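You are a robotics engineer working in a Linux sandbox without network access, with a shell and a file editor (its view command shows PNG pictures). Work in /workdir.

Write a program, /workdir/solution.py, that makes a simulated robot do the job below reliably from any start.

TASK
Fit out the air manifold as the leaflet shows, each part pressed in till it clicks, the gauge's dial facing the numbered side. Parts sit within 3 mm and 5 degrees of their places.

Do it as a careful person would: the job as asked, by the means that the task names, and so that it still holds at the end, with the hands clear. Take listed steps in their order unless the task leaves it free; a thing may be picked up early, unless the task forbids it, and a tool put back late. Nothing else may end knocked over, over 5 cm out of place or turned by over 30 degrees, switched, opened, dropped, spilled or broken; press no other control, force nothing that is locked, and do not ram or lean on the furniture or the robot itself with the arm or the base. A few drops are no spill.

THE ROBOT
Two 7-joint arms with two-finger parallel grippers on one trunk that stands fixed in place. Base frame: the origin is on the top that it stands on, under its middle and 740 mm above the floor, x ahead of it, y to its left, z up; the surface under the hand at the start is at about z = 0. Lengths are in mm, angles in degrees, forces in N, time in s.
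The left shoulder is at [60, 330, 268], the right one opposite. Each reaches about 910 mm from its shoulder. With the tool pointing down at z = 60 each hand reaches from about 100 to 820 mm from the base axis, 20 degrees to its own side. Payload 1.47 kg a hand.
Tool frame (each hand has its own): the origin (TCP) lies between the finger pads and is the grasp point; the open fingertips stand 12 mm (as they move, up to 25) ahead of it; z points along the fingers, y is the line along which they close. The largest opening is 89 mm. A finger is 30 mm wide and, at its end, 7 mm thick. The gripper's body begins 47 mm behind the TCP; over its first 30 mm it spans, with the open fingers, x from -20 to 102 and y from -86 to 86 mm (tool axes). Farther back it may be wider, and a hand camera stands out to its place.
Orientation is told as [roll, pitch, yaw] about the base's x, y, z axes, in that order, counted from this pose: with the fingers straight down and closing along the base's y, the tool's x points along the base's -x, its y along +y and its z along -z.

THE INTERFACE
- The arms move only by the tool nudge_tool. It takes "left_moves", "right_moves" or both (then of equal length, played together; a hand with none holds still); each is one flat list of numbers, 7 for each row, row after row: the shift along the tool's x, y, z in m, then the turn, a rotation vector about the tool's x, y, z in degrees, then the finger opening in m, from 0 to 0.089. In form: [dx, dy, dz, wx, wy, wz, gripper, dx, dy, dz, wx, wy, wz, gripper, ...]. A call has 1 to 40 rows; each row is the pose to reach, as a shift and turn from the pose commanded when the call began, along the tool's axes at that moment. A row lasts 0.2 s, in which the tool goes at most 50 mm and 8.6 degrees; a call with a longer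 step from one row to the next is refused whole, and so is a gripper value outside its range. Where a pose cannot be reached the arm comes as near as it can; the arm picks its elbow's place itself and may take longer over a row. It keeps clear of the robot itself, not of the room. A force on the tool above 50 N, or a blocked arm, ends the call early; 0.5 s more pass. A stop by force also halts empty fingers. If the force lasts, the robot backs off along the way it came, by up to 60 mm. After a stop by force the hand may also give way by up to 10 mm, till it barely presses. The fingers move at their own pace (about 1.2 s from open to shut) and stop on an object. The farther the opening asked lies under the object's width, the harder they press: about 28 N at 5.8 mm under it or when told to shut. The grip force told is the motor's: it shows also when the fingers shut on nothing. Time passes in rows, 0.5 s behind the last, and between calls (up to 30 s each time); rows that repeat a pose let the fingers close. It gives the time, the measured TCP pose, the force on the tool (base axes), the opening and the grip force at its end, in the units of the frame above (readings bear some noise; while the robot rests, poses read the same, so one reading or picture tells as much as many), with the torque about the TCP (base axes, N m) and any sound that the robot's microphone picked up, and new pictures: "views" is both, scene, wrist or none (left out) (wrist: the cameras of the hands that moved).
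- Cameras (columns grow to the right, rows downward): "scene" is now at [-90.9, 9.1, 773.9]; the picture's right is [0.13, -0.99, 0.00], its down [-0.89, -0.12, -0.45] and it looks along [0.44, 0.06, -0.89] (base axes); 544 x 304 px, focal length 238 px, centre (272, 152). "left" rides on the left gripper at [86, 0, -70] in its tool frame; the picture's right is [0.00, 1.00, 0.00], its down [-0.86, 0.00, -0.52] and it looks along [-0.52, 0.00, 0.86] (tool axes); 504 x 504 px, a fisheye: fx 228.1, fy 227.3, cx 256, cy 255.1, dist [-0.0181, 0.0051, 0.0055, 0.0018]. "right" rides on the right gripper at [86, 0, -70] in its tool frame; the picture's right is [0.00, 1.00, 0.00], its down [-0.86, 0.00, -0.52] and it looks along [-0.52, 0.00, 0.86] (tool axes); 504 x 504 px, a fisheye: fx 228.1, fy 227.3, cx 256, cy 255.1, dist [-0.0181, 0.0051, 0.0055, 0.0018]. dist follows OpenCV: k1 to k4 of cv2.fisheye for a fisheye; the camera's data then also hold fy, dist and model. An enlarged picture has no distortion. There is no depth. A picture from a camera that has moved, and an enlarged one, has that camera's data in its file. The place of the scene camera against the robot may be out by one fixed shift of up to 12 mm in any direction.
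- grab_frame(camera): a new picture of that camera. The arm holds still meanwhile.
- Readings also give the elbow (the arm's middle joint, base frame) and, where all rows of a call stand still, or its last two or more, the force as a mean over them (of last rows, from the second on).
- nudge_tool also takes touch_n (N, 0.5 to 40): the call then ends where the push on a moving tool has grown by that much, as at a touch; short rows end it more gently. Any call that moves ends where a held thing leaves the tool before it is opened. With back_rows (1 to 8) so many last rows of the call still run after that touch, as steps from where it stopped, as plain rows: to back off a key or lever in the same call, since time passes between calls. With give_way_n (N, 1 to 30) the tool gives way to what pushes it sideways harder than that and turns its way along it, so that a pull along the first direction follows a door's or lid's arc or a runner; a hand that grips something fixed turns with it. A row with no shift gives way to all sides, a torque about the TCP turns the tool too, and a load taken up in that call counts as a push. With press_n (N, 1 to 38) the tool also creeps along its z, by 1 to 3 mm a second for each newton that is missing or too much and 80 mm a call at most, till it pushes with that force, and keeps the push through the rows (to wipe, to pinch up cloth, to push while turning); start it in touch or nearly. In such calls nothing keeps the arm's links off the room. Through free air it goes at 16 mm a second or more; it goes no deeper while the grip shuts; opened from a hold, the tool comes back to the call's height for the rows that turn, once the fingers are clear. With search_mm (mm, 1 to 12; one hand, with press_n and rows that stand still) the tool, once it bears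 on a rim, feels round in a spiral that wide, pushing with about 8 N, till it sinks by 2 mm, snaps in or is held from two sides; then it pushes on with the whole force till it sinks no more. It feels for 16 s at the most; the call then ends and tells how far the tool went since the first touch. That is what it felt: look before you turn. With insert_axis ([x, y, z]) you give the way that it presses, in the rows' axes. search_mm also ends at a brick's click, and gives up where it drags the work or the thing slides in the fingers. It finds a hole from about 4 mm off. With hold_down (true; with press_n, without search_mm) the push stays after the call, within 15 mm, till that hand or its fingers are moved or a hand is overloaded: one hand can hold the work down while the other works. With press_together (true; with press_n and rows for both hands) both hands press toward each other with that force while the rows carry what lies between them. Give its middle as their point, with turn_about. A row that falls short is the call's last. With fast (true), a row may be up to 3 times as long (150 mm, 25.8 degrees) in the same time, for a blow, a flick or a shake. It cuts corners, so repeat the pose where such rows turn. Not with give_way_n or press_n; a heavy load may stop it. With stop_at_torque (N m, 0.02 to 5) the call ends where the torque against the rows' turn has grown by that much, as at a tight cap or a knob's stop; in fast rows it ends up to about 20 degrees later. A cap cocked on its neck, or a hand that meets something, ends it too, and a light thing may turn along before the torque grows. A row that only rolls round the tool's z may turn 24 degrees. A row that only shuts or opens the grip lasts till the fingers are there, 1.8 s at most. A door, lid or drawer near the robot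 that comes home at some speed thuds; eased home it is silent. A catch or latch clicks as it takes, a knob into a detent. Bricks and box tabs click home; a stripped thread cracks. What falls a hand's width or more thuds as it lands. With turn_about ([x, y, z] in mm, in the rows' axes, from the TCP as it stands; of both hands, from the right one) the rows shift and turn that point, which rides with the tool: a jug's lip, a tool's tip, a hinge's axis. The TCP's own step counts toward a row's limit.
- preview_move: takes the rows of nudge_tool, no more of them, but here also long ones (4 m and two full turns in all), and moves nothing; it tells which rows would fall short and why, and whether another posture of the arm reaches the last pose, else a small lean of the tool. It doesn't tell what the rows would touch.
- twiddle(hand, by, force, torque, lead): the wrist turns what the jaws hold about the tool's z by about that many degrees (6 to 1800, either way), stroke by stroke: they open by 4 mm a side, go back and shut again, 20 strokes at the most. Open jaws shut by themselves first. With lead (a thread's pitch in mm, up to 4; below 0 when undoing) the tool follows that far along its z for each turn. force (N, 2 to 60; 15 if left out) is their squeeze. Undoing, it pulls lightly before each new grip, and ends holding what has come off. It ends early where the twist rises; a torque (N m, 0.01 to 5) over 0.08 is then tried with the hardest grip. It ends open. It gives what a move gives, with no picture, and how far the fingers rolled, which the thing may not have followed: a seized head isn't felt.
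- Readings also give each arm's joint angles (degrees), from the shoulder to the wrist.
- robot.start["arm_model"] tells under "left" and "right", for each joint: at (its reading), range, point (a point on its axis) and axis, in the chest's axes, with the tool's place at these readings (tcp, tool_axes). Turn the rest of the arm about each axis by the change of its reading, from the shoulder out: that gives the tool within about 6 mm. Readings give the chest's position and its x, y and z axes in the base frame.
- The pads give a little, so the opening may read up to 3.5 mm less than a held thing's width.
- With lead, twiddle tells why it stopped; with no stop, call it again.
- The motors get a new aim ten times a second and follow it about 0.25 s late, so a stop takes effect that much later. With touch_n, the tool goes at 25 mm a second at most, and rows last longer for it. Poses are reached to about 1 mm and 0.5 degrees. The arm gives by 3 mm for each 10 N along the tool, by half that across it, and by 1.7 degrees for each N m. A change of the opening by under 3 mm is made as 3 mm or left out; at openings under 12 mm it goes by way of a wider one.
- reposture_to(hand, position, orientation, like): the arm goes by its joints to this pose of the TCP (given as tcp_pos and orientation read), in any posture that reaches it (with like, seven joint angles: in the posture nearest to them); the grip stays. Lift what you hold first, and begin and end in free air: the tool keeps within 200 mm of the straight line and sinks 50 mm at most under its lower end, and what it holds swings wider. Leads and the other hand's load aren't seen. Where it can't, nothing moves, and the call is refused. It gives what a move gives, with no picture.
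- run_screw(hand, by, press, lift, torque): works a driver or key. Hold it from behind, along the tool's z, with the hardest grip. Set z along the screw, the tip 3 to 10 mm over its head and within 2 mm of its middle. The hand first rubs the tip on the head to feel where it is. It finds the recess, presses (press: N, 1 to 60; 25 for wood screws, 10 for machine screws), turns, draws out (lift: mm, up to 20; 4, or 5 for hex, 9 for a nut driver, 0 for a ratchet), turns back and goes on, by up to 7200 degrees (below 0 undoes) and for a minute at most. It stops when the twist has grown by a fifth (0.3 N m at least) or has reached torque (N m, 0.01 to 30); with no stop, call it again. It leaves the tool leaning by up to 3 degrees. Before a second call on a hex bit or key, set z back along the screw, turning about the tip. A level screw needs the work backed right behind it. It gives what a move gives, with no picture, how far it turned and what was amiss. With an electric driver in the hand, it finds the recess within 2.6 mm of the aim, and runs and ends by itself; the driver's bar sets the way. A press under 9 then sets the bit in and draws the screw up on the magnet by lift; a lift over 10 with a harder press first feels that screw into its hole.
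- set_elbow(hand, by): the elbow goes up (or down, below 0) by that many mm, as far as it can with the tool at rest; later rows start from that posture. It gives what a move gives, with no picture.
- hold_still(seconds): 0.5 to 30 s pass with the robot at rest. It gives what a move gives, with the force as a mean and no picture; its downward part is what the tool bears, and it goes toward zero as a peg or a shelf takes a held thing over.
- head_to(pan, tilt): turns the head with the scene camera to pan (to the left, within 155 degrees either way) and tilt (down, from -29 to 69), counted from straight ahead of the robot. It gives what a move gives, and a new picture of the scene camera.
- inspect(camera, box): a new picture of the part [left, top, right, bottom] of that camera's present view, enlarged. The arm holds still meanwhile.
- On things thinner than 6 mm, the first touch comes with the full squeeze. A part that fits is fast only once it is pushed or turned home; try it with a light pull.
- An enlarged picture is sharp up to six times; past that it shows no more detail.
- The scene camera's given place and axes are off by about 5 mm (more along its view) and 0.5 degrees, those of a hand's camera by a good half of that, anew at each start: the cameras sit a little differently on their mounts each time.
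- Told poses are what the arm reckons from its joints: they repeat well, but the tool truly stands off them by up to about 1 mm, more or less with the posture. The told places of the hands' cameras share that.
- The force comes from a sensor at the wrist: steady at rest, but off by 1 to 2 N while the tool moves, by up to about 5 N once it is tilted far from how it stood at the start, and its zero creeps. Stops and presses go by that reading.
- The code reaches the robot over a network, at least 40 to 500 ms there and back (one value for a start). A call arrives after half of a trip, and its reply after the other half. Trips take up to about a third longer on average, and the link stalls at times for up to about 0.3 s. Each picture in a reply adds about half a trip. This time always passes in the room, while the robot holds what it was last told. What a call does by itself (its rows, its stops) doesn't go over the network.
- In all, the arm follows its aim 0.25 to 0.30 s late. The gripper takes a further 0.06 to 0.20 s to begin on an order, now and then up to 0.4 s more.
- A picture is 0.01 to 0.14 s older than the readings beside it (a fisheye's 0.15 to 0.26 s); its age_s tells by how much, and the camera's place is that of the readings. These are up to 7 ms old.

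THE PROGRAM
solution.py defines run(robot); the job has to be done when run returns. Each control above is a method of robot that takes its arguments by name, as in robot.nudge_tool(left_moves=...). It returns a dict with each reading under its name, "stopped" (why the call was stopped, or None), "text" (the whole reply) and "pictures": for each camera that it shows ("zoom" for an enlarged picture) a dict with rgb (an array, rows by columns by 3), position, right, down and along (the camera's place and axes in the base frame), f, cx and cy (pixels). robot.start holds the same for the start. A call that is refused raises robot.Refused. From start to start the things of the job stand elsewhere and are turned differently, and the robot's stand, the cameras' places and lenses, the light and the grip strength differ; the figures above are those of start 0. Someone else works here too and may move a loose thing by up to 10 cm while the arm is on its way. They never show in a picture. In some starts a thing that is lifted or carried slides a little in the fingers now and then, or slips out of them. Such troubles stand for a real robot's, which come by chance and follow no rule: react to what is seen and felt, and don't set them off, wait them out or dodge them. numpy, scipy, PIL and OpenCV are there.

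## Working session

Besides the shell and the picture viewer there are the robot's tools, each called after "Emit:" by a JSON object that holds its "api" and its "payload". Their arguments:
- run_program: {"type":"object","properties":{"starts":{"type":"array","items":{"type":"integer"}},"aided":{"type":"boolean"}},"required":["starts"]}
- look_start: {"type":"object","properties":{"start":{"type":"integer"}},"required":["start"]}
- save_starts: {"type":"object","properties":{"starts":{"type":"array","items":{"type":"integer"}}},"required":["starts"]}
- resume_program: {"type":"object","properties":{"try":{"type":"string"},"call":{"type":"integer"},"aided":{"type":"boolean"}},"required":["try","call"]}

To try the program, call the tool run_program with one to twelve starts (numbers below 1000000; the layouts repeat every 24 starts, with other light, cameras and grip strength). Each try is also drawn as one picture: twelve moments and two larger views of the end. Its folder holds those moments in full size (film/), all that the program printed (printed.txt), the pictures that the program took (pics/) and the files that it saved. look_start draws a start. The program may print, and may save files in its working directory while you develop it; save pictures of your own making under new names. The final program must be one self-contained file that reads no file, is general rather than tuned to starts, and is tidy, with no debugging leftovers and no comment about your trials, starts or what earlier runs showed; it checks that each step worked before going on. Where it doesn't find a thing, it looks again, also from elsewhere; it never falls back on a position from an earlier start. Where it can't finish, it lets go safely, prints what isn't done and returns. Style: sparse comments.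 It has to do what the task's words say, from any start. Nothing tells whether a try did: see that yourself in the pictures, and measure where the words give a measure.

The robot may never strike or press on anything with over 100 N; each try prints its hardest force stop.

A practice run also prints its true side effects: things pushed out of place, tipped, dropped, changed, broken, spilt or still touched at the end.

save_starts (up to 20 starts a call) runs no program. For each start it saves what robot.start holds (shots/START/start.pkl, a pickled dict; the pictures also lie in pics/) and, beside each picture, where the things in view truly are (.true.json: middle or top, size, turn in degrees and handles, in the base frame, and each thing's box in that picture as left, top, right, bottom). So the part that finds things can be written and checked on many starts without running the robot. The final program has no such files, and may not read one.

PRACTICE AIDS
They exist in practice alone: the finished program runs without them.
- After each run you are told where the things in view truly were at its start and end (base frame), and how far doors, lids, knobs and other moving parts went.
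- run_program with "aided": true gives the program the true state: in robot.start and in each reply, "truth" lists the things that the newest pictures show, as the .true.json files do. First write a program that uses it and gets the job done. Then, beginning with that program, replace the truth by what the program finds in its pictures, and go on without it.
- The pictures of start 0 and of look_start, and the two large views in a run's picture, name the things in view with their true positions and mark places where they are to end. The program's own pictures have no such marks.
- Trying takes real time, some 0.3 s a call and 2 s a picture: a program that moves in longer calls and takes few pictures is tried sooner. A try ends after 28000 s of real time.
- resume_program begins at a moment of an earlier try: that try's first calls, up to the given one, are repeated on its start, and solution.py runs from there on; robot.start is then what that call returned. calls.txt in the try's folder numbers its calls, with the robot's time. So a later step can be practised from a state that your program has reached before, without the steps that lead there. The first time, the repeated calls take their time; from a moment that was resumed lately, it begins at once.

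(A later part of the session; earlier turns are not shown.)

```bash
cd /workdir && cat src/f_job.py
```

```text
# ---------------------------------------------------------------- the job

TRAVEL_HEIGHT = 78.0  # of the lowest point of a hand or of what it carries


def lifted(hand, T, opening=None):
    """The pose from which the hand comes straight down to this one."""
    spheres = carried(T[None], hand.tool_spheres(opening))
    for rise in range(20, 200, 5):
        if box_gap(spheres + (0, 0, rise, 0), hand.room.boxes())[0] > 18:
            return shifted(T, EZ * rise)
    return shifted(T, EZ * max(20, TRAVEL_HEIGHT - (spheres[0, :, 2] - spheres[0, :, 3]).min()))


def viewpoints(room, point, distance, leans, tilts=(15, 0, 31)):
    """Tool poses, with costs, that put the camera at this distance from a point, above it or leaning aside."""
    poses, costs = [], []
    for lean, towards in [(lean, towards) for lean in leans for towards in range(0, 360, 60 if lean else 360)]:
        aside = turn(heading(towards) * lean)
        eye = point + distance * aside[:, 2]
        if box_gap(chain(10, 25, eye, point + 30 * EZ)[None], room.trunk)[0] > 0:
            for yaw in range(0, 360, 60 if lean else 30):
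                for tilt in tilts[:1] if lean else tilts:
                    R = aside @ tool_down(yaw, tilt)
                    poses.append(pose(eye - R @ CAMERA[:3, 3], R))
                    costs.append(lean / 3 + abs(tilt - tilts[0]) / 12)
    return np.array(poses).reshape(-1, 4, 4), np.array(costs)


class Job:
    def __init__(self, robot):
        self.robot, self.room = robot, Room()
        self.hands = [Hand(robot, name, self.room) for name in HANDS]
        self.hands[0].partner, self.hands[1].partner = self.hands[::-1]
        self.room.trunk = trunk_boxes([hand.arm for hand in self.hands])
        self.busy = None
        self.placed = False  # whether the present part stands in its port, yet to be pressed
        self.reaches = {}
        self.rounds = 0

    def use(self, hand):
        hand.partner.park()
        self.busy = hand

    def visit(self, point, poses, costs, hands=None):
        """Brings one of the hands to one of the poses."""
        nearest = sorted(self.hands, key=lambda h: norm((h.arm.shoulder - point)[:2]) - 100 * (h is self.busy))
        for hand in hands or nearest:
            clear = box_gap(carried(poses, hand.tool_spheres()), self.room.boxes()) > 15 if len(poses) else []
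            if hand.postures(poses[clear][:, None], costs[clear], alone=True):
                self.use(hand)
                try:
                    hand.go(poses[clear][:, None], costs[clear])
                    return hand
                except Lost:
                    raise
                except Trouble:
                    continue
        raise Trouble("no hand can look at that place")

    # Getting to know the room

    def prepare(self):
        for hand in self.hands:
            hand.park()
        self.find_block(self.calibrate)
        self.measure_cards()
        self.survey()

    def find_block(self, examine):
        for pan, tilt in ((0, 62), (25, 55), (-25, 55)):
            for hand in self.hands:
                hand.park()
            view = View(self.hands[0].call("head_to", pan=pan, tilt=tilt)["pictures"]["scene"])
            if pan:
                self.hands[0].call("head_to", pan=0, tilt=62)
            for _, rough in block_places(view)[:2]:
                try:
                    return examine(rough)
                except Trouble as trouble:
                    log("find_block:", trouble)  #DEV
                    continue
        raise Trouble("the manifold block is nowhere to be seen")

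    def calibrate(self, rough):
        """Each hand turns about its own axis over the block, which shows how its camera sits."""
        sightings, top = [], apply(rough, BLOCK_TOP * EZ)
        for hand in sorted(self.hands, key=lambda h: -norm(h.arm.shoulder - top)):
            ways, costs = [], []
            for lean in (0, 20, 35):
                aside = turn(np.cross(EZ, unit((hand.arm.shoulder - top) * (1, 1, 0))) * lean)
                for first in range(0, 360, 45):
                    sweep = [(200, yaw) for yaw in range(0, 181, 30)] + [(170, 180), (140, 180)]
                    sweep += [(110, yaw) for yaw in range(180, -1, -30)]
                    ways.append([pose(top + far * aside[:, 2], aside @ tool_down(first + yaw)) for far, yaw in sweep])
                    costs.append(lean / 10)
            self.use(hand)
            tints = []
            for T in ways[hand.go(ways, costs)][::3]:
                hand.slide(T)
                view = hand.mask(hand.look(top, 115))
                seen, score = fit_block(view, rough, 12 if sightings else 35)
                log("calib", hand.name, round(score, 2))  #DEV
                if score > 0.45 and (not sightings or seen[:3, 0] @ rough[:3, 0] > 0):
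                    sightings.append((hand.name, hand.T, view, seen))
                    rough = flat(seen)
                elif not sightings:
                    raise Trouble("that is not the block")
                tints.append(view.tint)
            hand.tint = np.median(tints, 0)
        corrections, self.room.block, miss = calibrate(sightings)
        log("calib rms", miss, self.room.block[:3, 3], yaw_of(self.room.block[:3, 0]))  #DEV
        for hand in self.hands:
            hand.correction = corrections.get(hand.name, hand.correction)
        self.room.middle = self.room.block[1, 3]

    def measure_block(self, rough):
        top = apply(rough, BLOCK_TOP * EZ)
        self.room.block = rough
        hand = self.visit(top, *viewpoints(self.room, top, 300, (0, 15), (15,)))
        view = hand.mask(hand.look(top, 125))
        seen, score = max((fit_block(view, rough @ pose(R=turn(EZ * flip)), 30, self.room.block_bodies())
                           for flip in (0, 180)), key=lambda f: f[1])
        log("block again", seen[:3, 3], yaw_of(seen[:3, 0]), round(score, 2))  #DEV
        if score < 0.45:
            raise Trouble("that is not the block")
        self.room.block = flat(seen)

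    def measure_cards(self):
        """Measures the leaflets behind the work from pairs of pictures, so that the hands can go near them."""
        points = []
        for y in self.room.middle + np.array([330, 0, -330]):
            target = np.array([480, y, 0])
            turns = [turn(EY * -20) @ tool_down(yaw, 15) for yaw in (135, 225, 45, -45, 160, 200, 20, -20)]
            poses = np.array([pose(target - R @ (CAMERA[:3, 3] + 490 * SIGHT), R) for R in turns])
            hand = self.visit(target, poses, np.array([0, 0, 0, 0, 4, 4, 4, 4]))
            views = [hand.mask(hand.look(target, 380))]
            hand.slide(hand.aim @ pose((0, 55 * np.sign(-hand.aim[0, 1]), 0)))
            views.append(hand.mask(hand.look(target, 380)))
            points.append(stereo(*views))
        cards = standing_cards(np.vstack(points))
        log("cards", [(b.T[:3, 3].round(), b.half[0].round()) for b in cards])  #DEV
        if cards:
            self.room.cards = cards + [slab(pose((1115, 0, 0)), 500, 2000, 0, 280)]

    def survey(self, wanted=None, near=None):
        """Looks over the table from above, from other places each time, and stops early at a part that is wanted."""
        room, offset = self.room, ((0, 0), (-60, 110), (45, -110))[self.rounds % 3]
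        self.rounds += 1
        places = [np.array([x + offset[0], room.middle + y + offset[1], 0.0])
                  for x, y in ((390, 240), (140, 240), (140, 0), (390, 0), (390, -240), (140, -240))]
        if near is not None:
            places = [near * (1, 1, 0)] + sorted(places, key=lambda p: norm(p - near))
        for place in places:
            try:
                hand = self.visit(place, *viewpoints(room, place, 420, (0, 15), (15,)))
            except Trouble:
                continue
            view = hand.mask(hand.look(place, 185))
            area = room.area(view, place, 210, 2.0)
            found = [part for kind in ([wanted] if wanted else KINDS) if len(area)
                     for part in spot(view, kind, area, 2.0, thorough=bool(wanted))]
            room.loose = distinct(room.loose + found)
            room.note_clutter(view, place, 170)
            if wanted and any(part.score > 0.55 for part in room.loose if part in found):
                break
        log("survey", [(p.kind.name[:5], *p.middle()[:2].round(), round(p.score, 2)) for p in room.loose if p.score > 0.3])  #DEV

    # Picking up

    def inserts(self, hand, number):
        """Whether the hand reaches a port from straight above."""
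        port = self.room.port(number, 130)
        key = (hand.name, *np.round(port[:2, 3] / 15))
        if key not in self.reaches:
            ways = [[pose(port[:3, 3] + z * EZ, axes(-EZ, side * port[:3, 0])) for z in (40, -65)] for side in (1, -1)]
            self.reaches[key] = any(plan.cost < 14 for plan in hand.postures(ways, [0, 0], alone=True))
        return self.reaches[key]

    def grasp_ways(self, hand, part, number, seen):
        useful = {"head": self.inserts(hand, number), "stem": self.inserts(hand.partner, number), "move": False}
        grasps = [g._replace(cost=g.cost + (0 if useful[g.use] else 14), use=g.use if useful[g.use] else "move")
                  for g in free_grasps(part, self.room, seen)]
        grasps = sorted(grasps, key=lambda g: g.cost)
        grasps = grasps[:50] + grasps[50::max(1, len(grasps) // 60)]
        return grasps, [[lifted(hand, g.T, g.opening), g.T] for g in grasps]

    def grasp_cost(self, hand, part, number, seen):
        grasps, ways = self.grasp_ways(hand, part, number, seen)
        plans = hand.postures(ways, [g.cost for g in grasps], alone=True)
        return plans[0].cost if plans else np.inf

    def examine(self, hand, part):
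        """Looks straight down on a part; returns the view, and the part as it now lies."""
        room, place = self.room, part.middle()
        hand = self.visit(place, *viewpoints(room, place, 225, (0, 12, 24)), [hand, hand.partner])
        view = hand.look(place, 58)
        room.loose.remove(part)
        rivals = [kind for kind in (LARGE, SMALL) if part.kind in (LARGE, SMALL)] or [part.kind]
        for half, thorough in ((30, False), (55, True)):
            area = room.area(view, place, half, 1.2)
            found = distinct([p for kind in rivals if len(area) for p in spot(view, kind, area, 1.2, thorough)])
            log("examine", part.kind.name, [(p.kind.name[:5], p.middle(), round(p.coarse, 2), round(p.fine, 2), round(angle(p.T[:3, 2], EZ))) for p in found[:3]])  #DEV
            found = [p for p in found if p.score > (0.31 if p.kind is HOSE_TAIL else 0.37)]
            mine = [p for p in found if p.kind is part.kind]
            if mine and (thorough or mine[0].score > 0.4):
                break
        room.loose = distinct([p for p in room.loose if all(norm(p.middle() - f.middle()) > 10 for f in found)] + found)
        if not mine or mine[0] not in room.loose:
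            room.note_clutter(view, place, 55)
            raise Trouble(f"the {part.kind.name} is not where it was seen")
        mine[0].spoiled = part.spoiled
        room.note_clutter(view, place, 55, mine[0])
        return view, mine[0]

    def pick(self, part, number):
        """Picks a part up with the hand and hold that best suit its port."""
        hand = min(self.hands, key=lambda h: self.grasp_cost(h, part, number, False) - 2 * (h is self.busy))
        above, part = self.examine(hand, part)
        part.T = straightened(part)
        costs = {h: self.grasp_cost(h, part, number, True) - 4 * (h is self.busy) for h in self.hands}
        hand = min(costs, key=costs.get)
        if not np.isfinite(costs[hand]):
            part.score *= 0.8
            raise Trouble(f"no hand can take the {part.kind.name} where it lies")
        views = [above] * (hand is self.busy)
        self.use(hand)
        grasps, ways = self.grasp_ways(hand, part, number, True)
        index = hand.go(ways, [g.cost for g in grasps])
        grasp, before = grasps[index], part.T
        log("grasp", hand.name, grasp.use, round(grasp.cost, 1), grasp.opening, costs[hand].round(1))  #DEV

        hand.grip(grasp.opening)
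        view = hand.mask(hand.look(part.middle(), part.kind.length / 2 + 12))
        ray = unit(above.eye - part.middle())
        offsets = np.vstack([grid(2.4, 2.4, 1.2) + z * ray for z in np.arange(-6, 19, 1.2)])
        tries = [T for _, T in search(view, part.kind.bodies, [part.T], offsets, 1.2, 3)]
        again = fit(views + [view], part.kind, tries + [part.T], (2, 2, 2, 4, 4, 4))
        log("second", again.middle(), again.middle() - part.middle(), round(again.score, 2), round(angle(again.T[:3, 2], EZ), 1))  #DEV
        if refine([view], part.kind.bodies, again.T, np.eye(6) * 0.1, 0.3)[1] < 0.3:
            raise Trouble(f"the {part.kind.name} has moved")
        part.T = straightened(again)
        turned = turn_vector(part.T[:3, :3] @ before[:3, :3].T)
        moved = part.middle() - apply(before, part.kind.middle)
        target = nudged(grasp.T, np.r_[moved, turned if grasp.use == "head" else turned * EZ], apply(before, part.kind.middle))
        tips = apply(target, finger_spheres(grasp.width)[:, :3])[:, 2].min()
        target = shifted(target, EZ * max(0, 2.3 - tips))

        part.spoiled.append(target)
        clear = max(8, apply(part.T, part.kind.skin)[:, 2].max() + 8 - tips, 30 - tips)
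        hand.slide(shifted(target, EZ * clear))
        short = hand.feel(target, 5)
        log("   down", short, hand.T[:3, 3] - target[:3, 3], hand.force)  #DEV
        if short > 2.5:
            raise Trouble(f"the fingers met something beside the {part.kind.name}")
        hand.take(part.kind, part.T, grasp.width)
        hand.load.use = grasp.use
        self.room.loose.remove(part)
        hand.withdraw(lifted(hand, hand.aim))

    def look_in_hand(self, hand, viewer=None):
        """Finds how the part sits between the fingers now; returns its pose as the viewing hand sees it."""
        part, kind = hand.load, hand.load.kind
        T = hand.T @ part.T
        view = (viewer or hand).look(apply(T, kind.middle), kind.length / 2 + 14)
        (x, y, z), grip = hand.T[:3, :3].T, apply(hand.T, EZ * (tip_depth(hand.width) - 6))
        freedom = np.kron(np.eye(2), [x, y, z]) * np.array([1.5, 1, 1.5, 0.3, 0.3, 1])[:, None]
        loose = freedom * np.array([1, 1, 1, 3, 12, 1])[:, None]
        poses = [nudged(T, np.r_[0, 0, 0, tilt * y], grip) for tilt in range(-32, 33, 4)]
        offsets = np.vstack([grid(12, 12, 1.2) @ np.array([x, z, y]) + aside * y for aside in (-1.2, 0, 1.2)])
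        tries = [(P, freedom) for _, P in search(view, kind.bodies, [T], offsets, 1.2, 3)] + [(T, freedom)]
        tries += [(P, loose) for _, P in search(view, kind.bodies, poses, offsets, 1.2, 5)]
        fits = [refine([view], kind.bodies, P, ways, centre=apply(inverse(T), grip)) for P, ways in tries]
        shown = [len(features(kind.bodies, P, view.eye).edges) for P, _ in fits]
        merits = [(score - 0.2) * count / max(shown) - 0.003 * norm(apply(P, kind.middle) - apply(T, kind.middle))
                  - min(0.012 * angle(P[:3, 2], T[:3, 2]), 0.05) for (P, score), count in zip(fits, shown)]
        seen, score = fits[int(np.argmax(merits))]
        log("in hand" if viewer is None else "taker", kind.name, apply(inverse(hand.T) @ seen, kind.middle) - part.middle(), turn_vector(seen[:3, :3] @ T[:3, :3].T) @ hand.T[:3, :3], round(score, 2), np.round(np.array(merits) * 100).astype(int))  #DEV
        if score > 0.36:
            part.T = inverse(hand.T) @ seen
        return hand.T @ part.T

    # Changing the hold

    def hand_over(self, giver):
        """The other hand takes the part by its head, along its axis."""
        taker, kind = giver.partner, giver.load.kind
        self.look_in_hand(giver)
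        stations = [(np.array([x, y, z], float), turn(EZ * azimuth) @ np.array([0, taker.side * np.cos(a), np.sin(a)]))
                    for x in (280, 360) for y in (-90, 0, 90) for z in (150, 220) for azimuth in (-25, 0, 25)
                    for a in np.radians((0, 25, 50))]
        ways, costs, chosen = [], [], []
        for point, axis in stations:
            R = swing(giver.load.T[:3, 2], axis)
            for roll in range(0, 360, 30):
                T = pose(R=turn(axis * roll) @ R)
                T = shifted(T, point - apply(T, giver.load.middle()))
                if T[2, 2] < 0.1 and T[0, 2] > -0.45 and T[1, 2] * giver.side < 0.2:
                    ways.append([T])
                    costs.append((point[2] - 150) / 40 + 2 * T[2, 2])
        ways, costs = np.array(ways), np.array(costs)
        clear = giver.tool_gap(ways[:, 0]) > 18
        ways, costs = ways[clear], costs[clear]
        best = {}
        for plan in giver.postures(ways, costs, seeds=3):
            best.setdefault(plan.way, plan.cost)
        for way in list(best)[:40]:
            offers, risks = self.offers(taker, giver, ways[way, 0])
            plans = taker.postures(offers, risks, alone=True, seeds=3)
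            if plans:
                chosen.append((best[way] + plans[0].cost, way))
        if not chosen:
            raise Trouble("the hands cannot meet")
        first = [way for _, way in sorted(chosen)[:3]]
        giver.go(ways[first], np.arange(len(first)) * 3)
        taker.grip(kind.width + 14)
        offers, risks = self.offers(taker, giver, giver.T)
        ready, target = offers[taker.go(offers, risks)]
        log("meet", giver.T[:3, 3], giver.T[:3, 2], target[:3, 2], sorted(chosen)[0])  #DEV

        planned = giver.T @ giver.load.T
        T = self.look_in_hand(giver, taker)
        target = T @ inverse(planned) @ target
        taker.slide(target @ pose((0, 0, kind.hold - kind.length - 6)))
        short = taker.feel(target, 4)
        log("   in", short, taker.T[:3, 3] - target[:3, 3], taker.force)  #DEV
        if short > 2.5:
            raise Trouble("the hands touched before the part was between the fingers")
        taker.take(kind, T, kind.width)
        taker.load.use, taker.refuge = "head", None
        giver.let_go(6)
        giver.withdraw(giver.aim @ pose((0, 0, -60)))

    def offers(self, taker, giver, T):
        """The taker's ways to the part's head while the giver's tool is at this pose."""
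        kind, held = giver.load.kind, T @ giver.load.T
        across = held[:3, 0] if kind is GAUGE else T[:3, 1]
        opening = kind.width + 14
        ways, risks = [], []
        for roll in (0, 180) if kind is GAUGE else (0, 90, 180, 270):
            R = axes(-held[:3, 2], across) @ turn(EZ * roll)
            target = pose(apply(held, EZ * kind.hold) - tip_depth(kind.width) * R[:, 2], R)
            way = np.array([target @ pose((0, 0, kind.hold - kind.length - 30)), target])
            spheres = carried(way, taker.tool_spheres(opening))
            gap = min(sphere_gap(spheres, carried(T[None], PALM)).min(), box_gap(spheres, self.room.boxes()).min(),
                      sphere_gap(spheres[:, :len(PALM)], carried(T[None], finger_spheres(giver.width + 13))).min())
            if gap > 8:
                ways.append(way)
                risks.append(max(0, 30 - gap) / 3 + 3 * (roll % 180 > 0))
        return ways, risks

    def put_down(self, hand, number=None):
        """Sets the held part on a bare spot, where it can be taken up in the way that its port needs."""
        room, kind = self.room, hand.load.kind
        self.look_in_hand(hand)
        held = hand.T @ hand.load.T
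        rests = kind.rests[:-1] + kind.upsets + [pose()]
        rest = max(rests, key=lambda T: T[2, 2] * held[2, 2] + (T[2, 1] * held[2, 1] if kind is GAUGE else 0)
                   + np.sqrt(abs((1 - T[2, 2] ** 2) * (1 - held[2, 2] ** 2))))
        up = held[:3, :3] @ (rest[2, :3] if kind is GAUGE or abs(rest[2, 2]) > 0.99 else
                             unit(held[2, :3] * (1, 1, 0)) * norm(rest[2, :2]) + rest[2, 2] * EZ)
        level = swing(up, EZ) @ held[:3, :3]
        level = pose(apply(rest, kind.middle)[2] * EZ - level @ kind.middle, level)
        spots = grid(190, 420, 12) + (270, room.middle / 2, 0)
        turns = np.array([pose(R=turn(EZ * yaw)) @ level for yaw in range(0, 360, 30)])
        outline = apply(turns, np.linspace(0, kind.length, 5)[:, None] * EZ)
        space = room.elbow_room(spots[:, None, None] + outline).min(2) - kind.solids[-1][0]
        costs = np.maximum(0, 28 - space) + (norm(spots - (280, 0, 0)) / 40)[:, None] + np.where(space < 10, np.inf, 0)
        for _ in range(12):
            index = costs.min(1).argmin()
            options = np.flatnonzero(costs[index] < min(costs[index].min() + 6, np.inf))
            poses = [shifted(turns[k], spots[index]) for k in options]
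            ways = [[lifted(hand, T), T] for T in (P @ inverse(hand.load.T) for P in poses)]
            good = [i for i, way in enumerate(ways) if hand.tool_gap(way[0][None])[0] > 10
                    and box_gap(carried(way[1][None], hand.tool_spheres()), room.things())[0] > 8]
            ways, own = [ways[i] for i in good], costs[index, options[good]]
            costs[norm(spots - spots[index]) < 40] = np.inf
            if not hand.postures(ways, own):
                continue
            load, hand.load = hand.load, None
            handy = not number or min(self.grasp_cost(h, Part(kind, poses[good[0]]), number, False) for h in self.hands) < 14
            hand.load = load
            if handy:
                way = hand.go(ways, own)
                hand.slide(shifted(ways[way][1], 12 * EZ))
                hand.feel(shifted(ways[way][1], -2 * EZ), 3)
                room.loose.append(Part(kind, hand.T @ hand.load.T))
                hand.let_go()
                hand.withdraw(lifted(hand, hand.aim))
                return
        raise Trouble(f"there is no bare spot for the {kind.name}")

    # Fitting

    def look_at_port(self, hand, number):
        """Finds the block again from where the hand is; False if it is not where it was."""
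        room = self.room
        view = hand.mask(hand.look(room.port(number, BLOCK_TOP + 8)[:3, 3], 52))
        if hand.load:
            view.usable[view.outline(apply(hand.T @ hand.load.T, hand.load.kind.skin))] = 0
        bodies, centre = room.block_bodies(), np.array([PORTS[number - 1], 0, BLOCK_TOP])
        tries = [room.block] + [T for _, T in search(view, bodies, [room.block], grid(6, 6, 1.2), 1.2, 2)]
        T, score = max((refine([view], bodies, T, np.diag([2, 2, 1, 0.2, 0.2, 0.5]), 1.5, centre) for T in tries),
                       key=lambda f: f[1])
        log("port", number, apply(T, centre) - apply(room.block, centre), round(yaw_of(T[:3, 0]) - yaw_of(room.block[:3, 0]), 2), round(score, 2))  #DEV
        if score > 0.3:
            room.block = shifted(flat(T), (apply(T, centre) - apply(flat(T), centre)) * (1, 1, 0))
        return score > 0.3

    def insertion(self, hand, number, height, yaw):
        """The tool's pose that stands the held part in a port, the fingers turned by `yaw` from across the block."""
        port = self.room.port(number, height)
        if hand.load.kind is GAUGE:
            return port @ inverse(hand.load.T)
        R = swing(hand.load.T[:3, 2], -EZ)
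        return port @ pose(R=turn(EZ * yaw) @ DOWN @ R) @ pose(-hand.load.T[:3, 3])

    def insert(self, hand, number):
        """Sets the held part into its port, deep enough to stand by itself."""
        kind = hand.load.kind
        self.use(hand)
        yaws = [0] if kind is GAUGE else [flip + turned for turned in (0, 15, -15, 30, -30) for flip in (0, 180)]
        lows = [self.insertion(hand, number, kind.seat + 3, yaw) for yaw in yaws]
        ways = [[lifted(hand, T), T] for T in lows]
        yaw = yaws[hand.go(ways, [abs((yaw + 90) % 180 - 90) / 8 for yaw in yaws])]
        if not self.look_at_port(hand, number):
            raise Moved("the block is not where it was")
        self.look_in_hand(hand)
        if angle(hand.load.T[:3, 2], -EZ) > 20 or abs(hand.load.middle()[0]) > 12:
            raise Trouble(f"the {kind.name} has slid too far in the fingers")
        depth = kind.mouth - kind.seat - 2.5
        for aside in ((0, 0), (1.2, 0), (-1.2, 0), (0, 1.2), (0, -1.2), (2.6, 0), (-2.6, 0)):
            target = self.insertion(hand, number, kind.mouth, yaw) @ pose((*aside, 0))
            hand.slide(shifted(target, 11 * EZ))
            for height in (6, 2):
                hand.feel(shifted(target, height * EZ), 6, 2)
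            off = hand.T[:2, 3] - target[:2, 3]  #DEV
            sunk = depth - hand.feel(shifted(target, -depth * EZ), 6, 2)
            log("   insert", aside, "depth", round(sunk, 1), "of", depth, off, hand.T[:2, 3] - target[:2, 3], hand.force)  #DEV
            if sunk < depth - 1.5:
                sunk = target[2, 3] - hand.press(13, 1.5)
            if sunk > depth - 1.5:
                if kind is GAUGE:
                    hand.press(32, 3)
                self.placed = True
                hand.let_go(3)
                return hand.slide(shifted(hand.T, EZ * (kind.length - kind.hold + 10)))
            hand.move(shifted(hand.T, (sunk + 8) * EZ))
            hand.aim = hand.T
        raise Trouble(f"the {kind.name} does not go into port {number}")

    def press_home(self, hand, kind, number):
        """Presses a part that stands in its port with the shut fingertips, till it clicks."""
        top = self.room.port(number, kind.seat + kind.length)[:3, 3]
        home = pose(top + EZ * tip_depth(0), axes(-EZ, hand.T[:3, 0]))
        hand.grip(0)
        hand.slide(shifted(home, EZ * np.clip(hand.T[2, 3] - home[2, 3] - 3, 8, 18)))
        proud = hand.feel(shifted(home, -4 * EZ), 4) - 4
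        log("   top", hand.T[:3, 3] - home[:3, 3], hand.force, hand.clicked)  #DEV
        if proud < -3:
            self.placed = False
            raise Lost(f"the {kind.name} is not in port {number}", top)
        for force in (34, 38, 38):
            if not hand.clicked:
                proud = hand.press(force, 3) - home[2, 3]
        log("HOME", kind.name, number, hand.clicked, round(proud, 1), hand.T[:2, 3] - home[:2, 3])  #DEV
        if not hand.clicked or proud > 2.5:
            raise Trouble(f"the {kind.name} has not clicked into port {number}")
        self.placed = False
        self.room.fitted.append((kind, number))
        hand.move(shifted(hand.T, 10 * EZ))
        hand.withdraw(lifted(hand, hand.aim))

    def candidate(self, kind):
        for _ in range(4):
            parts = [part for part in self.room.loose if part.kind is kind and part.score > 0.22]
            if parts:
                return max(parts, key=lambda part: part.score)
            self.survey(kind)
        raise Trouble(f"no {kind.name} is to be found")

    def advance(self, kind, number):
        """Takes the part one stage nearer to its port."""
        hand = next((hand for hand in self.hands if hand.load), None)
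        if self.placed:
            self.press_home(self.busy, kind, number)
        elif hand is None:
            self.pick(self.candidate(kind), number)
        elif hand.load.use == "move":
            self.put_down(hand, number)
        elif hand.load.use == "stem":
            self.hand_over(hand)
        else:
            hand.clicked = False
            self.insert(hand, number)

    def back_off(self):
        for hand in self.hands:
            if not hand.load and hand.refuge is not None and norm(hand.refuge[:3, 3] - hand.T[:3, 3]) > 3:
                hand.let_go(3)
            hand.withdraw()

    def fit(self, kind, number):
        trouble = None
        for _ in range(12):
            try:
                if trouble:
                    self.recover(trouble, kind)
                    trouble = None
                if (kind, number) in self.room.fitted:
                    return
                self.advance(kind, number)
            except Trouble as raised:
                trouble = raised
                log("TROUBLE", trouble)  #DEV
        raise trouble or Trouble(f"no hold on the {kind.name} would do")

    def recover(self, trouble, kind):
        self.back_off()
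        if isinstance(trouble, Moved):
            self.find_block(self.measure_block)
        elif isinstance(trouble, Lost):
            self.survey(kind, trouble.place)
        else:
            for hand in self.hands:
                if hand.load:
                    hand.load.use = "move"
```

```bash
cd /workdir && cat src/e_hand.py src/d_xroom.py
```

```text
# ---------------------------------------------------------------- moving one hand

class Hand:
    """One arm with its gripper and camera, kept clear of the room and of its partner."""

    def __init__(self, robot, name, room):
        self.robot, self.name, self.room = robot, name, room
        self.arm = Arm(robot.start["arm_model"][name], pose(robot.start["chest position"]))
        self.side = np.sign(self.arm.shoulder[1])
        self.partner = self.load = None
        self.clicked = False
        self.correction, self.tint = np.eye(4), None
        self.lens = robot.start["pictures"][name]
        self.random = np.random.default_rng(1)
        self._read(robot.start)
        self.aim, self.opening = self.T, min(self.width, 89.0)
        self.refuge = self.T  # the free pose from which the present straight moves began

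    def _read(self, reply):
        turned = Rotation.from_euler("xyz", reply[self.name + "_orientation"], degrees=True).as_matrix()
        self.T = pose(reply[self.name + "_tcp_pos"], turned @ DOWN)
        self.q = np.array(reply[self.name + "_joint angles"], float)
        self.width = reply[self.name + "_grip_width"]
        self.force = np.array(reply[self.name + "_force"], float)

    def call(self, control, **arguments):
        try:
            reply = getattr(self.robot, control)(**arguments)
        except self.robot.Refused as refusal:
            raise Trouble(f"{control} was refused: {refusal}") from None
        for hand in (self, self.partner):
            if hand.name + "_orientation" in reply:
                hand._read(reply)
        self.clicked |= any(line.startswith("heard") and ("snap" in line or "click" in line)
                            for line in reply["text"].splitlines())
        for hand in (self, self.partner):
            if hand.load and hand.width < hand.opening + 1.5:
                part, hand.load, self.aim = hand.load, None, self.T
                raise Lost(f"the {part.kind.name} slipped out of the {hand.name} hand", apply(hand.T, part.middle()))
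        return reply

    # Clearances

    def tool_spheres(self, opening=None):
        spheres = [PALM, finger_spheres(self.width if opening is None else opening)]
        return np.vstack(spheres + ([self.load.spheres()] if self.load else []))

    def body(self):
        """The spheres of the links and of the tool, where they are now."""
        links = self.arm.link_spheres(self.arm.frames(self.q[None]))
        return np.concatenate(links, 1), carried(self.T[None], self.tool_spheres())

    def arm_gap(self, Q, alone=False):
        """The least gap around the links; what the tool itself meets is judged elsewhere."""
        frames = self.arm.frames(Q)
        links = self.arm.link_spheres(frames)
        tool = carried(frames[:, 6] @ self.arm.tool, self.tool_spheres()[::2])
        inner, outer = np.concatenate(links[:4], 1), np.concatenate(links[2:], 1)
        gaps = [box_gap(outer, self.room.boxes(), 60.0), sphere_gap(inner, tool) - 8,
                sphere_gap(np.concatenate(links[:2], 1), np.concatenate(links[4:], 1))]
        if not alone:
            partner_links, partner_tool = self.partner.body()
            gaps += [sphere_gap(outer, np.concatenate([partner_links, partner_tool[:, ::2]], 1)),
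                     sphere_gap(tool, partner_links)]
        return np.min(gaps, 0)

    def tool_gap(self, T):
        tool = carried(T, self.tool_spheres())
        return np.minimum(box_gap(tool, self.room.boxes()), sphere_gap(tool, self.partner.body()[1]))

    def _slack(self, Q):
        return np.minimum(self.arm_gap(Q), self.tool_gap(self.arm.frames(Q)[:, 6] @ self.arm.tool)) - 18

    # Planning

    def postures(self, ways, costs, alone=False, seeds=6):
        """Ranks postures from which the tool can follow one of the ways, each a few poses in a row."""
        if not len(ways):
            return []
        ways = np.asarray(ways)
        starts = np.concatenate([self.arm.seeds(ways[:, 0], seeds), np.tile(self.q, (len(ways), 1, 1))], 1)
        index = np.repeat(np.arange(len(ways)), seeds + 1)
        begin = Q = starts.reshape(-1, 7)
        worst = np.zeros(len(Q))
        for step in range(ways.shape[1]):
            after, good = self.arm.ik(ways[index, step], Q)
            if step == 0:
                begin = after
            else:
                good &= np.abs(after - Q).max(1) < 40
            Q, begin, index, worst = after[good], begin[good], index[good], worst[good]
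            if not len(Q):
                return []
            worst = np.maximum(worst, self._strain(Q, alone))
        total = np.asarray(costs)[index] + worst + np.abs(begin - self.q).max(1) / 60
        return [Plan(total[i], index[i], begin[i]) for i in np.argsort(total) if np.isfinite(total[i])]

    def _strain(self, Q, alone):
        gap = self.arm_gap(Q, alone)
        spare = np.minimum(Q - self.arm.low, self.arm.high - Q)
        spare[:, 3] = np.minimum(spare[:, 3] + 8, Q[:, 3] - 20)
        strain = (np.maximum(0, 1 - spare / 30) ** 2).sum(1) * 12 + np.maximum(0, 1 - np.abs(Q[:, 5]) / 25) * 4
        strain += np.maximum(0, -55 - Q[:, 1]) / 4 + np.maximum(0, np.abs(Q[:, 2]) - 60) / 15
        return np.where(gap > 10, strain + np.maximum(0, 1 - gap / 55) ** 2 * 14, np.inf)

    def _route(self, goal):
        """Lazy search for a chain of straight joint moves through postures drawn around the direct one."""
        nodes = np.array([self.q, goal])
        ends = np.minimum(self._slack(nodes) - 2, 0)

        def free(a, b):
            Q = np.linspace(nodes[a], nodes[b], int(np.abs(nodes[b] - nodes[a]).max() / 1.5) + 3)
            near = np.abs(Q[:, None] - nodes[:2]).max(-1) < 15
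            need = (near * ends).min(1)
            return all((self._slack(Q[s]) >= need[s]).all() for s in (slice(2, None, 8), slice(None)))

        for spread in (0, 12, 25, 45, 70):
            if spread:
                share = self.random.choice([0, 0, 0.3, 0.5, 0.7, 1, 1], (200, 1))
                drawn = self.q + share * (goal - self.q) + self.random.normal(0, spread, (200, 7))
                drawn = np.clip(drawn, self.arm.low + 12, self.arm.high - 12)
                nodes = np.vstack([nodes[:2], nodes[2::3], drawn[self._slack(drawn) > 8]])
            apart = norm((nodes[:, None] - nodes) * (1, 1, 0.8, 0.8, 0.5, 0.5, 0.3)) + 10
            queue, came_from, tests = [(0.0, 0.0, 0, 0)], {}, 0
            while queue and tests < 350 and 1 not in came_from:
                _, length, node, before = heapq.heappop(queue)
                if node in came_from:
                    continue
                tests += 1
                if node == 0 or free(before, node):
                    came_from[node] = before
                    for n in range(len(nodes)):
                        if n not in came_from:
                            further = length + apart[node, n]
                            heapq.heappush(queue, (further + 1.5 * apart[n, 1], further, n, node))
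            if 1 in came_from:
                path = [1]
                while came_from[path[-1]]:
                    path.append(came_from[path[-1]])
                return nodes[path[::-1]]
        raise Trouble("no free way for the arm")

    # Moves

    def travel(self, goal):
        for corner in self._route(goal):
            legs = int(np.ceil((np.abs(corner - self.q) / (50, 40, 60, 50, 70, 70, 180)).max() + 1e-6))
            for q in np.linspace(self.q, corner, legs + 1)[1:]:
                T = self.arm.fk(q)
                angles = Rotation.from_matrix(T[:3, :3] @ DOWN).as_euler("xyz", degrees=True)
                self.refuge = None
                reply = self.call("reposture_to", hand=self.name, position=T[:3, 3].tolist(),
                                  orientation=angles.tolist(), like=q.tolist())
                self._arrive(T, reply)
                self.refuge = self.aim
                if reply["stopped"] or np.abs(self.q - q).max() > 30:
                    raise Trouble("the arm did not get where it was sent")

    def go(self, ways, costs):
        """Travels to the first pose of the best way that the arm can follow; returns that way's index."""
        failed = []
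        for plan in self.postures(ways, costs):
            if len(failed) < 5 and all(np.abs(plan.q - q).max() > 20 for q in failed):
                try:
                    self.travel(plan.q)
                    if len(ways[plan.way]) == 1 or self._can_follow(ways[plan.way][1:]):
                        return plan.way
                except Lost:
                    raise
                except Trouble as trouble:
                    log("   go:", trouble)  #DEV
                    pass
                failed.append(plan.q)
        raise Trouble(f"the {self.name} hand cannot get there")

    def _row(self, T):
        change = inverse(self.aim) @ T
        return np.r_[change[:3, 3] / 1000, turn_vector(change[:3, :3])]

    def _can_follow(self, poses):
        rows = [float(v) for T in poses for v in (*self._row(T), self.opening / 1000)]
        return "fall short" not in self.call("preview_move", **{self.name + "_moves": rows})["text"]

    def _arrive(self, T, reply):
        self.aim = T if not reply["stopped"] and norm(T[:3, 3] - self.T[:3, 3]) < 2 else self.T

    def move(self, T, step=25.0, rest=1, **options):
        """One straight move of the tool; returns the reply."""
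        row = self._row(T)
        count = int(max(1, np.ceil(norm(row[:3]) * 1000 / step), np.ceil(norm(row[3:]) / 6)))
        rows = [float(v) for i in range(1, count + rest + 1) for v in (*row * min(i / count, 1), self.opening / 1000)]
        reply = self.call("nudge_tool", **{self.name + "_moves": rows}, **options)
        self._arrive(T, reply)
        return reply

    def slide(self, T):
        """A straight move that has to arrive."""
        for _ in range(2):
            stopped = self.move(T)["stopped"]
            if not stopped and norm(self.T[:3, 3] - T[:3, 3]) < 2.5:
                return
            if stopped or norm(self.force) > 8:
                break
        raise Trouble(f"the {self.name} hand was held up")

    def withdraw(self, T=None):
        """Slides straight to a free pose, by default the one that the hand came from."""
        T = self.refuge if T is None else T
        if T is not None and norm(T[:3, 3] - self.T[:3, 3]) > 3:
            self.refuge = T
            self.slide(T)

    def feel(self, T, force, step=4.0):
        """Moves slowly towards the pose till it touches something; returns how far it stopped short."""
        way = unit(T[:3, 3] - self.T[:3, 3])
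        self.move(T, step=step, touch_n=force)
        self.aim = self.T
        return float((T[:3, 3] - self.T[:3, 3]) @ way)

    def press(self, force, sideways):
        """Pushes straight down, giving way to so many newtons sideways, and eases off again.
        Returns the height that the tool sank to."""
        self.call("nudge_tool", **{self.name + "_moves": [0, 0, 0, 0, 0, 0, self.opening / 1000] * 6},
                  press_n=force, give_way_n=sideways, insert_axis=(-self.T[2, :3]).tolist())
        self.aim = lowest = self.T
        log("   press", force, self.T[:3, 3], self.force, self.clicked)  #DEV
        self.move(shifted(lowest, EZ * YIELD * max(self.force[2], 0)), step=4.0, give_way_n=2)
        log("    eased", self.T[:3, 3] - lowest[:3, 3], self.force)  #DEV
        self.aim = self.T
        return lowest[2, 3]

    def grip(self, opening):
        opening = float(np.clip(opening, 0, 89))
        rows = 2 + int(abs(opening - self.width) / 20)
        self.opening = opening
        self.move(self.aim, rest=rows)

    def take(self, kind, T, width):
        """Closes on a part that lies at this pose between the fingers."""
        self.grip(width - 7)
        log("   take", kind.name, width, self.width, self.force)  #DEV
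        if not width - 4.5 < self.width < width + 2.5:
            raise Trouble(f"the {kind.name} is not between the fingers")
        self.load = Part(kind, centred(kind, inverse(self.T) @ T, self.width))

    def let_go(self, gap=3.5):
        self.load = None
        self.grip(self.width + 1 + 2 * gap)

    def park(self):
        spots = [pose((x, self.side * y, 400), tool_down(self.side * yaw))
                 for x in (200, 260) for y in (330, 400, 470, 530) for yaw in (0, 45, 90, 135)]
        if min(norm(T[:3, 3] - self.T[:3, 3]) for T in spots) > 10:
            self.go([[T] for T in spots], [(530 - abs(T[1, 3])) / 60 for T in spots])

    # Pictures

    def look(self, middle, half):
        """An enlarged picture that takes in `half` mm on all sides of a place."""
        middle = apply(inverse(self.T @ CAMERA), middle)
        p = middle + half * heading(np.arange(0, 360, 45)) @ axes(middle, EX).T
        pixels = unit(p[:, :2]) * np.radians(angle(p, EZ))[:, None] * self.lens["f"] + (self.lens["cx"], self.lens["cy"])
        size = len(self.lens["rgb"])
        half = np.clip(np.ptp(pixels, axis=0).max() / 2, size / 12, size / 2)
        middle = np.clip((pixels.min(0) + pixels.max(0)) / 2, half, size - half)
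        reply = self.call("inspect", camera=self.name, box=[int(round(v)) for v in (*middle - half, *middle + half)])
        return View(reply["pictures"]["zoom"], self.T @ self.correction @ inverse(self.T), self.tint)

    def mask(self, view):
        """Marks what the robot itself hides in a view."""
        for hand in (self, self.partner):
            links, tool = hand.body()
            view.hide(links[0])
            if hand is not self:
                view.hide(tool[0] + (0, 0, 0, 6))
        for finger in np.split(finger_spheres(self.width), 2):
            corners = finger[:, None, :3] + (finger[:, None, 3:] + 2) * np.vstack([np.eye(3), -np.eye(3)])
            view.usable[view.outline(apply(self.T, corners.reshape(-1, 3)))] = 0
        view.usable[view.outline(apply(self.T, [(x, y, -45) for x in (-30, 26) for y in (-60, 60)]))] = 0
        return view


# ---------------------------------------------------------------- what is known of the room

class Room:
    CORNER = np.array([-150.0, -800.0, 0.0])

    def __init__(self):
        self.trunk, self.fitted, self.loose = [], [], []
        self.cards = [slab(pose((1000, 0, 0)), 520, 2000, 0, 160), slab(pose((1000, 0, 0)), 470, 2000, 0, 280)]
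        self.block = self.middle = None
        self.clutter = np.ones((900, 2000), bool)  # the table in 1 mm cells: not known to be bare

    def port(self, number, height):
        """The pose of a part in a port; a gauge so placed faces the numbered side."""
        return self.block @ pose((PORTS[number - 1], 0, height), turn(EZ * 180))

    def block_bodies(self):
        bodies = list(BLOCK)
        for kind, number in self.fitted:
            for body in kind.bodies:
                bodies.append(copy.copy(body))
                bodies[-1].T = inverse(self.block) @ self.port(number, kind.seat) @ body.T
        return bodies

    def fixtures(self):
        y = self.middle or 0.0
        walls = [slab(pose((0, side * (max(520, side * y + 600) + 500), 0)), 2000, 500, 0, 2000) for side in (1, -1)]
        boxes = self.trunk + self.cards + walls + [slab(pose((1210, 0, 0)), 500, 2000, 0, 2000)]
        if self.block is not None:
            boxes += [slab(self.block, 102, 22.5, 0, BLOCK_TOP), slab(self.block, 102, 36, 0, 5),
                      slab(self.block @ pose((-104, 0, 0)), 5, 9, 0, 28)]
        return boxes + [box for kind, number in self.fitted for box in kind.boxes(self.port(number, kind.seat))]

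    def things(self, but=None):
        parts = [part for part in self.loose if part is not but and part.score > 0.45]
        return self.fixtures() + [box for part in parts for box in part.kind.boxes(part.T)]

    def boxes(self):
        """What a travelling arm stays out of: the known things, and a layer for all the others."""
        if self.middle is None:
            return self.fixtures() + [slab(pose(), 2000, 2000, -200, 115)]
        beside = [slab(pose((0, self.middle + side * 1430, 0)), 2000, 1000, 0, 115) for side in (1, -1)]
        return self.things() + beside + [slab(pose(), 2000, 2000, -200, 55)]

    def area(self, view, middle, half, step):
        """The places around a point where the view could show a loose part."""
        area = grid(half, half, step) + middle * (1, 1, 0)
        ground = np.c_[area + 3 * EZ, np.zeros(len(area))]
        free = box_gap(ground[:, None], self.fixtures(), 5.0) > 1
        area = area[free & (area[:, 0] > -60)]
        return area[view.sees(area + 9 * EZ)] if len(area) else area

    def note_clutter(self, view, middle, half, but=None):
        edges = view.sharp_edges()
        if but:
            for radius, low, high in but.kind.solids:
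                skin = but.kind.skin[(but.kind.skin[:, 2] > low - 0.5) & (but.kind.skin[:, 2] < high + 0.5)]
                edges[view.outline((apply(but.T, skin)[:, None] + 2.5 * heading(np.arange(0, 360, 45))).reshape(-1, 3))] = 0
        cells = np.round(grid(half, half, 1) + middle * (1, 1, 0) - self.CORNER)
        cells = cells[((cells[:, :2] >= 0) & (cells[:, :2] < self.clutter.shape)).all(1)]
        cells = cells[view.sees(cells + self.CORNER + 9 * EZ)]
        column, row = view.project(cells + self.CORNER + 9 * EZ).round().astype(int).T
        width = max(1, int(round(0.8 / view.grain(middle))))
        self.clutter[tuple(cells[:, :2].astype(int).T)] = cv2.dilate(edges.astype("u1"), np.ones((width, width)))[row, column]

    def elbow_room(self, points):
        """How far each point is, seen from above, from anything that lies on the table."""
        free = cv2.distanceTransform((~self.clutter).astype("u1"), cv2.DIST_L2, 5)
        cells = np.clip(np.round(points - self.CORNER)[..., :2], 0, np.subtract(free.shape, 1)).astype(int)
        return free[cells[..., 0], cells[..., 1]]


# ---------------------------------------------------------------- grasps

# `use` is "head" for a hold that can insert the part, "stem" for one that can hand it over, else "move".
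Grasp = namedtuple("Grasp", "T width opening use cost")


def centred(kind, T, width):
    """A part's pose in the tool frame once the pads have closed on it."""
    axis = T[:3, 2]
    if abs(axis[1]) > 0.8:
        return shifted(T, -apply(T, kind.middle)[1] * EY)
    held = np.array([0, 0, tip_depth(width) - 6])
    pivot = T[:3, 3] + axis * np.clip((held - T[:3, 3]) @ axis, 0, kind.length)
    R = swing(axis, axis * (1, 0, 1))
    if kind is GAUGE and abs(T[1, 1]) > 0.8:
        R = swing(R @ T[:3, 1], EY * np.sign(T[1, 1])) @ R
    elif kind is GAUGE and width > 30:
        pivot, R = apply(T @ DIAL, 10 * EZ), np.eye(3)
    return pose(pivot * (1, 0, 1) + R @ (T[:3, 3] - pivot), R @ T[:3, :3])


def grasp_at(tip, R, width, use, cost, floor=2.0):
    """Grasps with the middle of the fingertips at `tip`, raised to keep their corners off the table."""
    grasps = []
    for gap, extra in ((5.0, 0.0), (2.5, 1.5)):
        sag = PAD * abs(R[2, 0]) + (width / 2 + gap + 7) * abs(R[2, 1])
        raised = tip + EZ * max(0.0, floor + sag - tip[2])
        grasps.append(Grasp(pose(raised - tip_depth(width) * R[:, 2], R), width, width + 2 * gap, use, cost + extra))
    return grasps


def end_grasps(part):
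    """Holds along the axis of a part that stands on one of its ends."""
    kind, T = part.kind, part.T
    upright = T[2, 2] > 0
    depth, width = (kind.hold, kind.width) if upright else (min(kind.neck - 2, 15), 2 * kind.solids[0][0])
    down = -T[:3, 2] * np.sign(T[2, 2])
    rolls = (0, 180) if kind is GAUGE else range(0, 360, 15)
    grasps = []
    for roll in rolls:
        R = axes(down, T[:3, :3] @ heading(roll))
        for aside, tilt, higher in ((0, 0, 0), (4, 0, 0), (-4, 0, 0), (9, 0, 0), (-9, 0, 0), (0, 0, 3.5),
                                    (0, 15, 0), (0, -15, 0), (-5, 30, 0), (5, -30, 0)):
            use = ("head" if upright else "stem") if abs(aside) < 5 and not tilt and angle(down, -EZ) < 8 else "move"
            tip = apply(T, EZ * depth) + aside * R[:, 0] - higher * down
            grasps += grasp_at(tip, R @ turn(EY * tilt), width, use, abs(aside) / 2 + abs(tilt) / 6 + 2 * higher)
    return grasps


def side_grasps(part):
    """Holds from above on a part that lies on its side."""
    kind, T = part.kind, part.T
    (stem, _, neck), (head, shoulder, length) = kind.solids[0], kind.solids[-1]
    thickest = max(r for r, _, _ in kind.solids)
    reach = min(neck - 4, kind.hold - 4)
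    holds = [(reach - PAD, 0, 2 * stem, "stem", 0), (reach - PAD - 5, 0, 2 * stem, "stem", 3)]
    if kind is GAUGE:
        holds += [(54.5, yaw, 39.2, "move", 0) for yaw in range(-45, 46, 15)]
    else:
        holds += [(length / 2, 0, 2 * thickest, "move", 0), (length + 3, 0, 2 * head, "move", 2)]
        holds += [(length / 2, 90, length, "move", 3)]
    grasps = []
    for height, yaw, width, use, cost in holds:
        middle = apply(T, EZ * height)
        for flip in (0, 180):
            level = axes(-EZ, heading(yaw_of(T[:3, 2]) + yaw + flip))
            for tilt, lean, aside in ((0, 0, 0), (12, 0, 0), (-12, 0, 0), (0, 14, 0), (0, -14, 0), (0, 0, 9), (0, 0, -9)):
                R = level @ turn(EY * tilt) @ turn(EX * lean)
                if not aside or yaw == 90 or width > 30:
                    deep = apply(T, EZ * np.clip(height, 0, length))[2] - middle[2] - (2.5 if width > 30 else 6.5)
                    tip = middle - deep * R[:, 2] + aside * R[:, 0]
                    grasps += grasp_at(tip, R, width, use, cost + abs(tilt) / 4 + abs(lean) / 3 + abs(aside) / 4)
    return grasps


def free_grasps(part, room, seen):
    """The grasps that keep clear of the room, with what they risk added to their cost."""
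    grasps = end_grasps(part) if abs(part.T[2, 2]) > 0.75 else side_grasps(part)
    poses = np.array([g.T for g in grasps])
    fingers = np.array([apply(g.T, finger_spheres(g.opening)[:, :3]) for g in grasps])
    fingers = np.dstack([fingers, np.broadcast_to(finger_spheres(0)[:, 3], fingers.shape[:2])])
    things = room.things(part)
    finger_gap = box_gap(fingers, things, 4.0)
    palm_gap = np.minimum(box_gap(carried(poses, PALM), things + [slab(pose(), 2000, 2000, -200, 30)], 25.0),
                          box_gap(carried(poses @ pose((0, 0, -40)), PALM), things, 25.0))
    risk = np.maximum(0, 1 - finger_gap / 4) * 8 + np.maximum(0, 1 - palm_gap / 25) ** 2 * 12
    if seen:
        swept = np.array([apply(g.T, [(x, y * (g.opening / 2 + 7.5), tip_depth(g.opening))
                                      for x in np.linspace(-14, 14, 11) for y in np.linspace(-1, 1, 17)]) for g in grasps])
        room_left = room.elbow_room(swept) + np.maximum(0, swept[..., 2] - BOARD - 1) * 4
        risk += np.maximum(0, 1 - room_left.min(1) / 4) * 5 + np.minimum((room_left < 1).sum(1), 40) * 1.5
    for T in part.spoiled:
        risk += 25 * np.exp(-(norm(poses[:, :3, 3] - T[:3, 3]) / 5) ** 2 - (1 - np.abs(poses[:, :3, 1] @ T[:3, 1])) * 25)
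    return [g._replace(cost=g.cost + r) for g, r, a, b in zip(grasps, risk, finger_gap, palm_gap) if a > 0 and b > 5]
```

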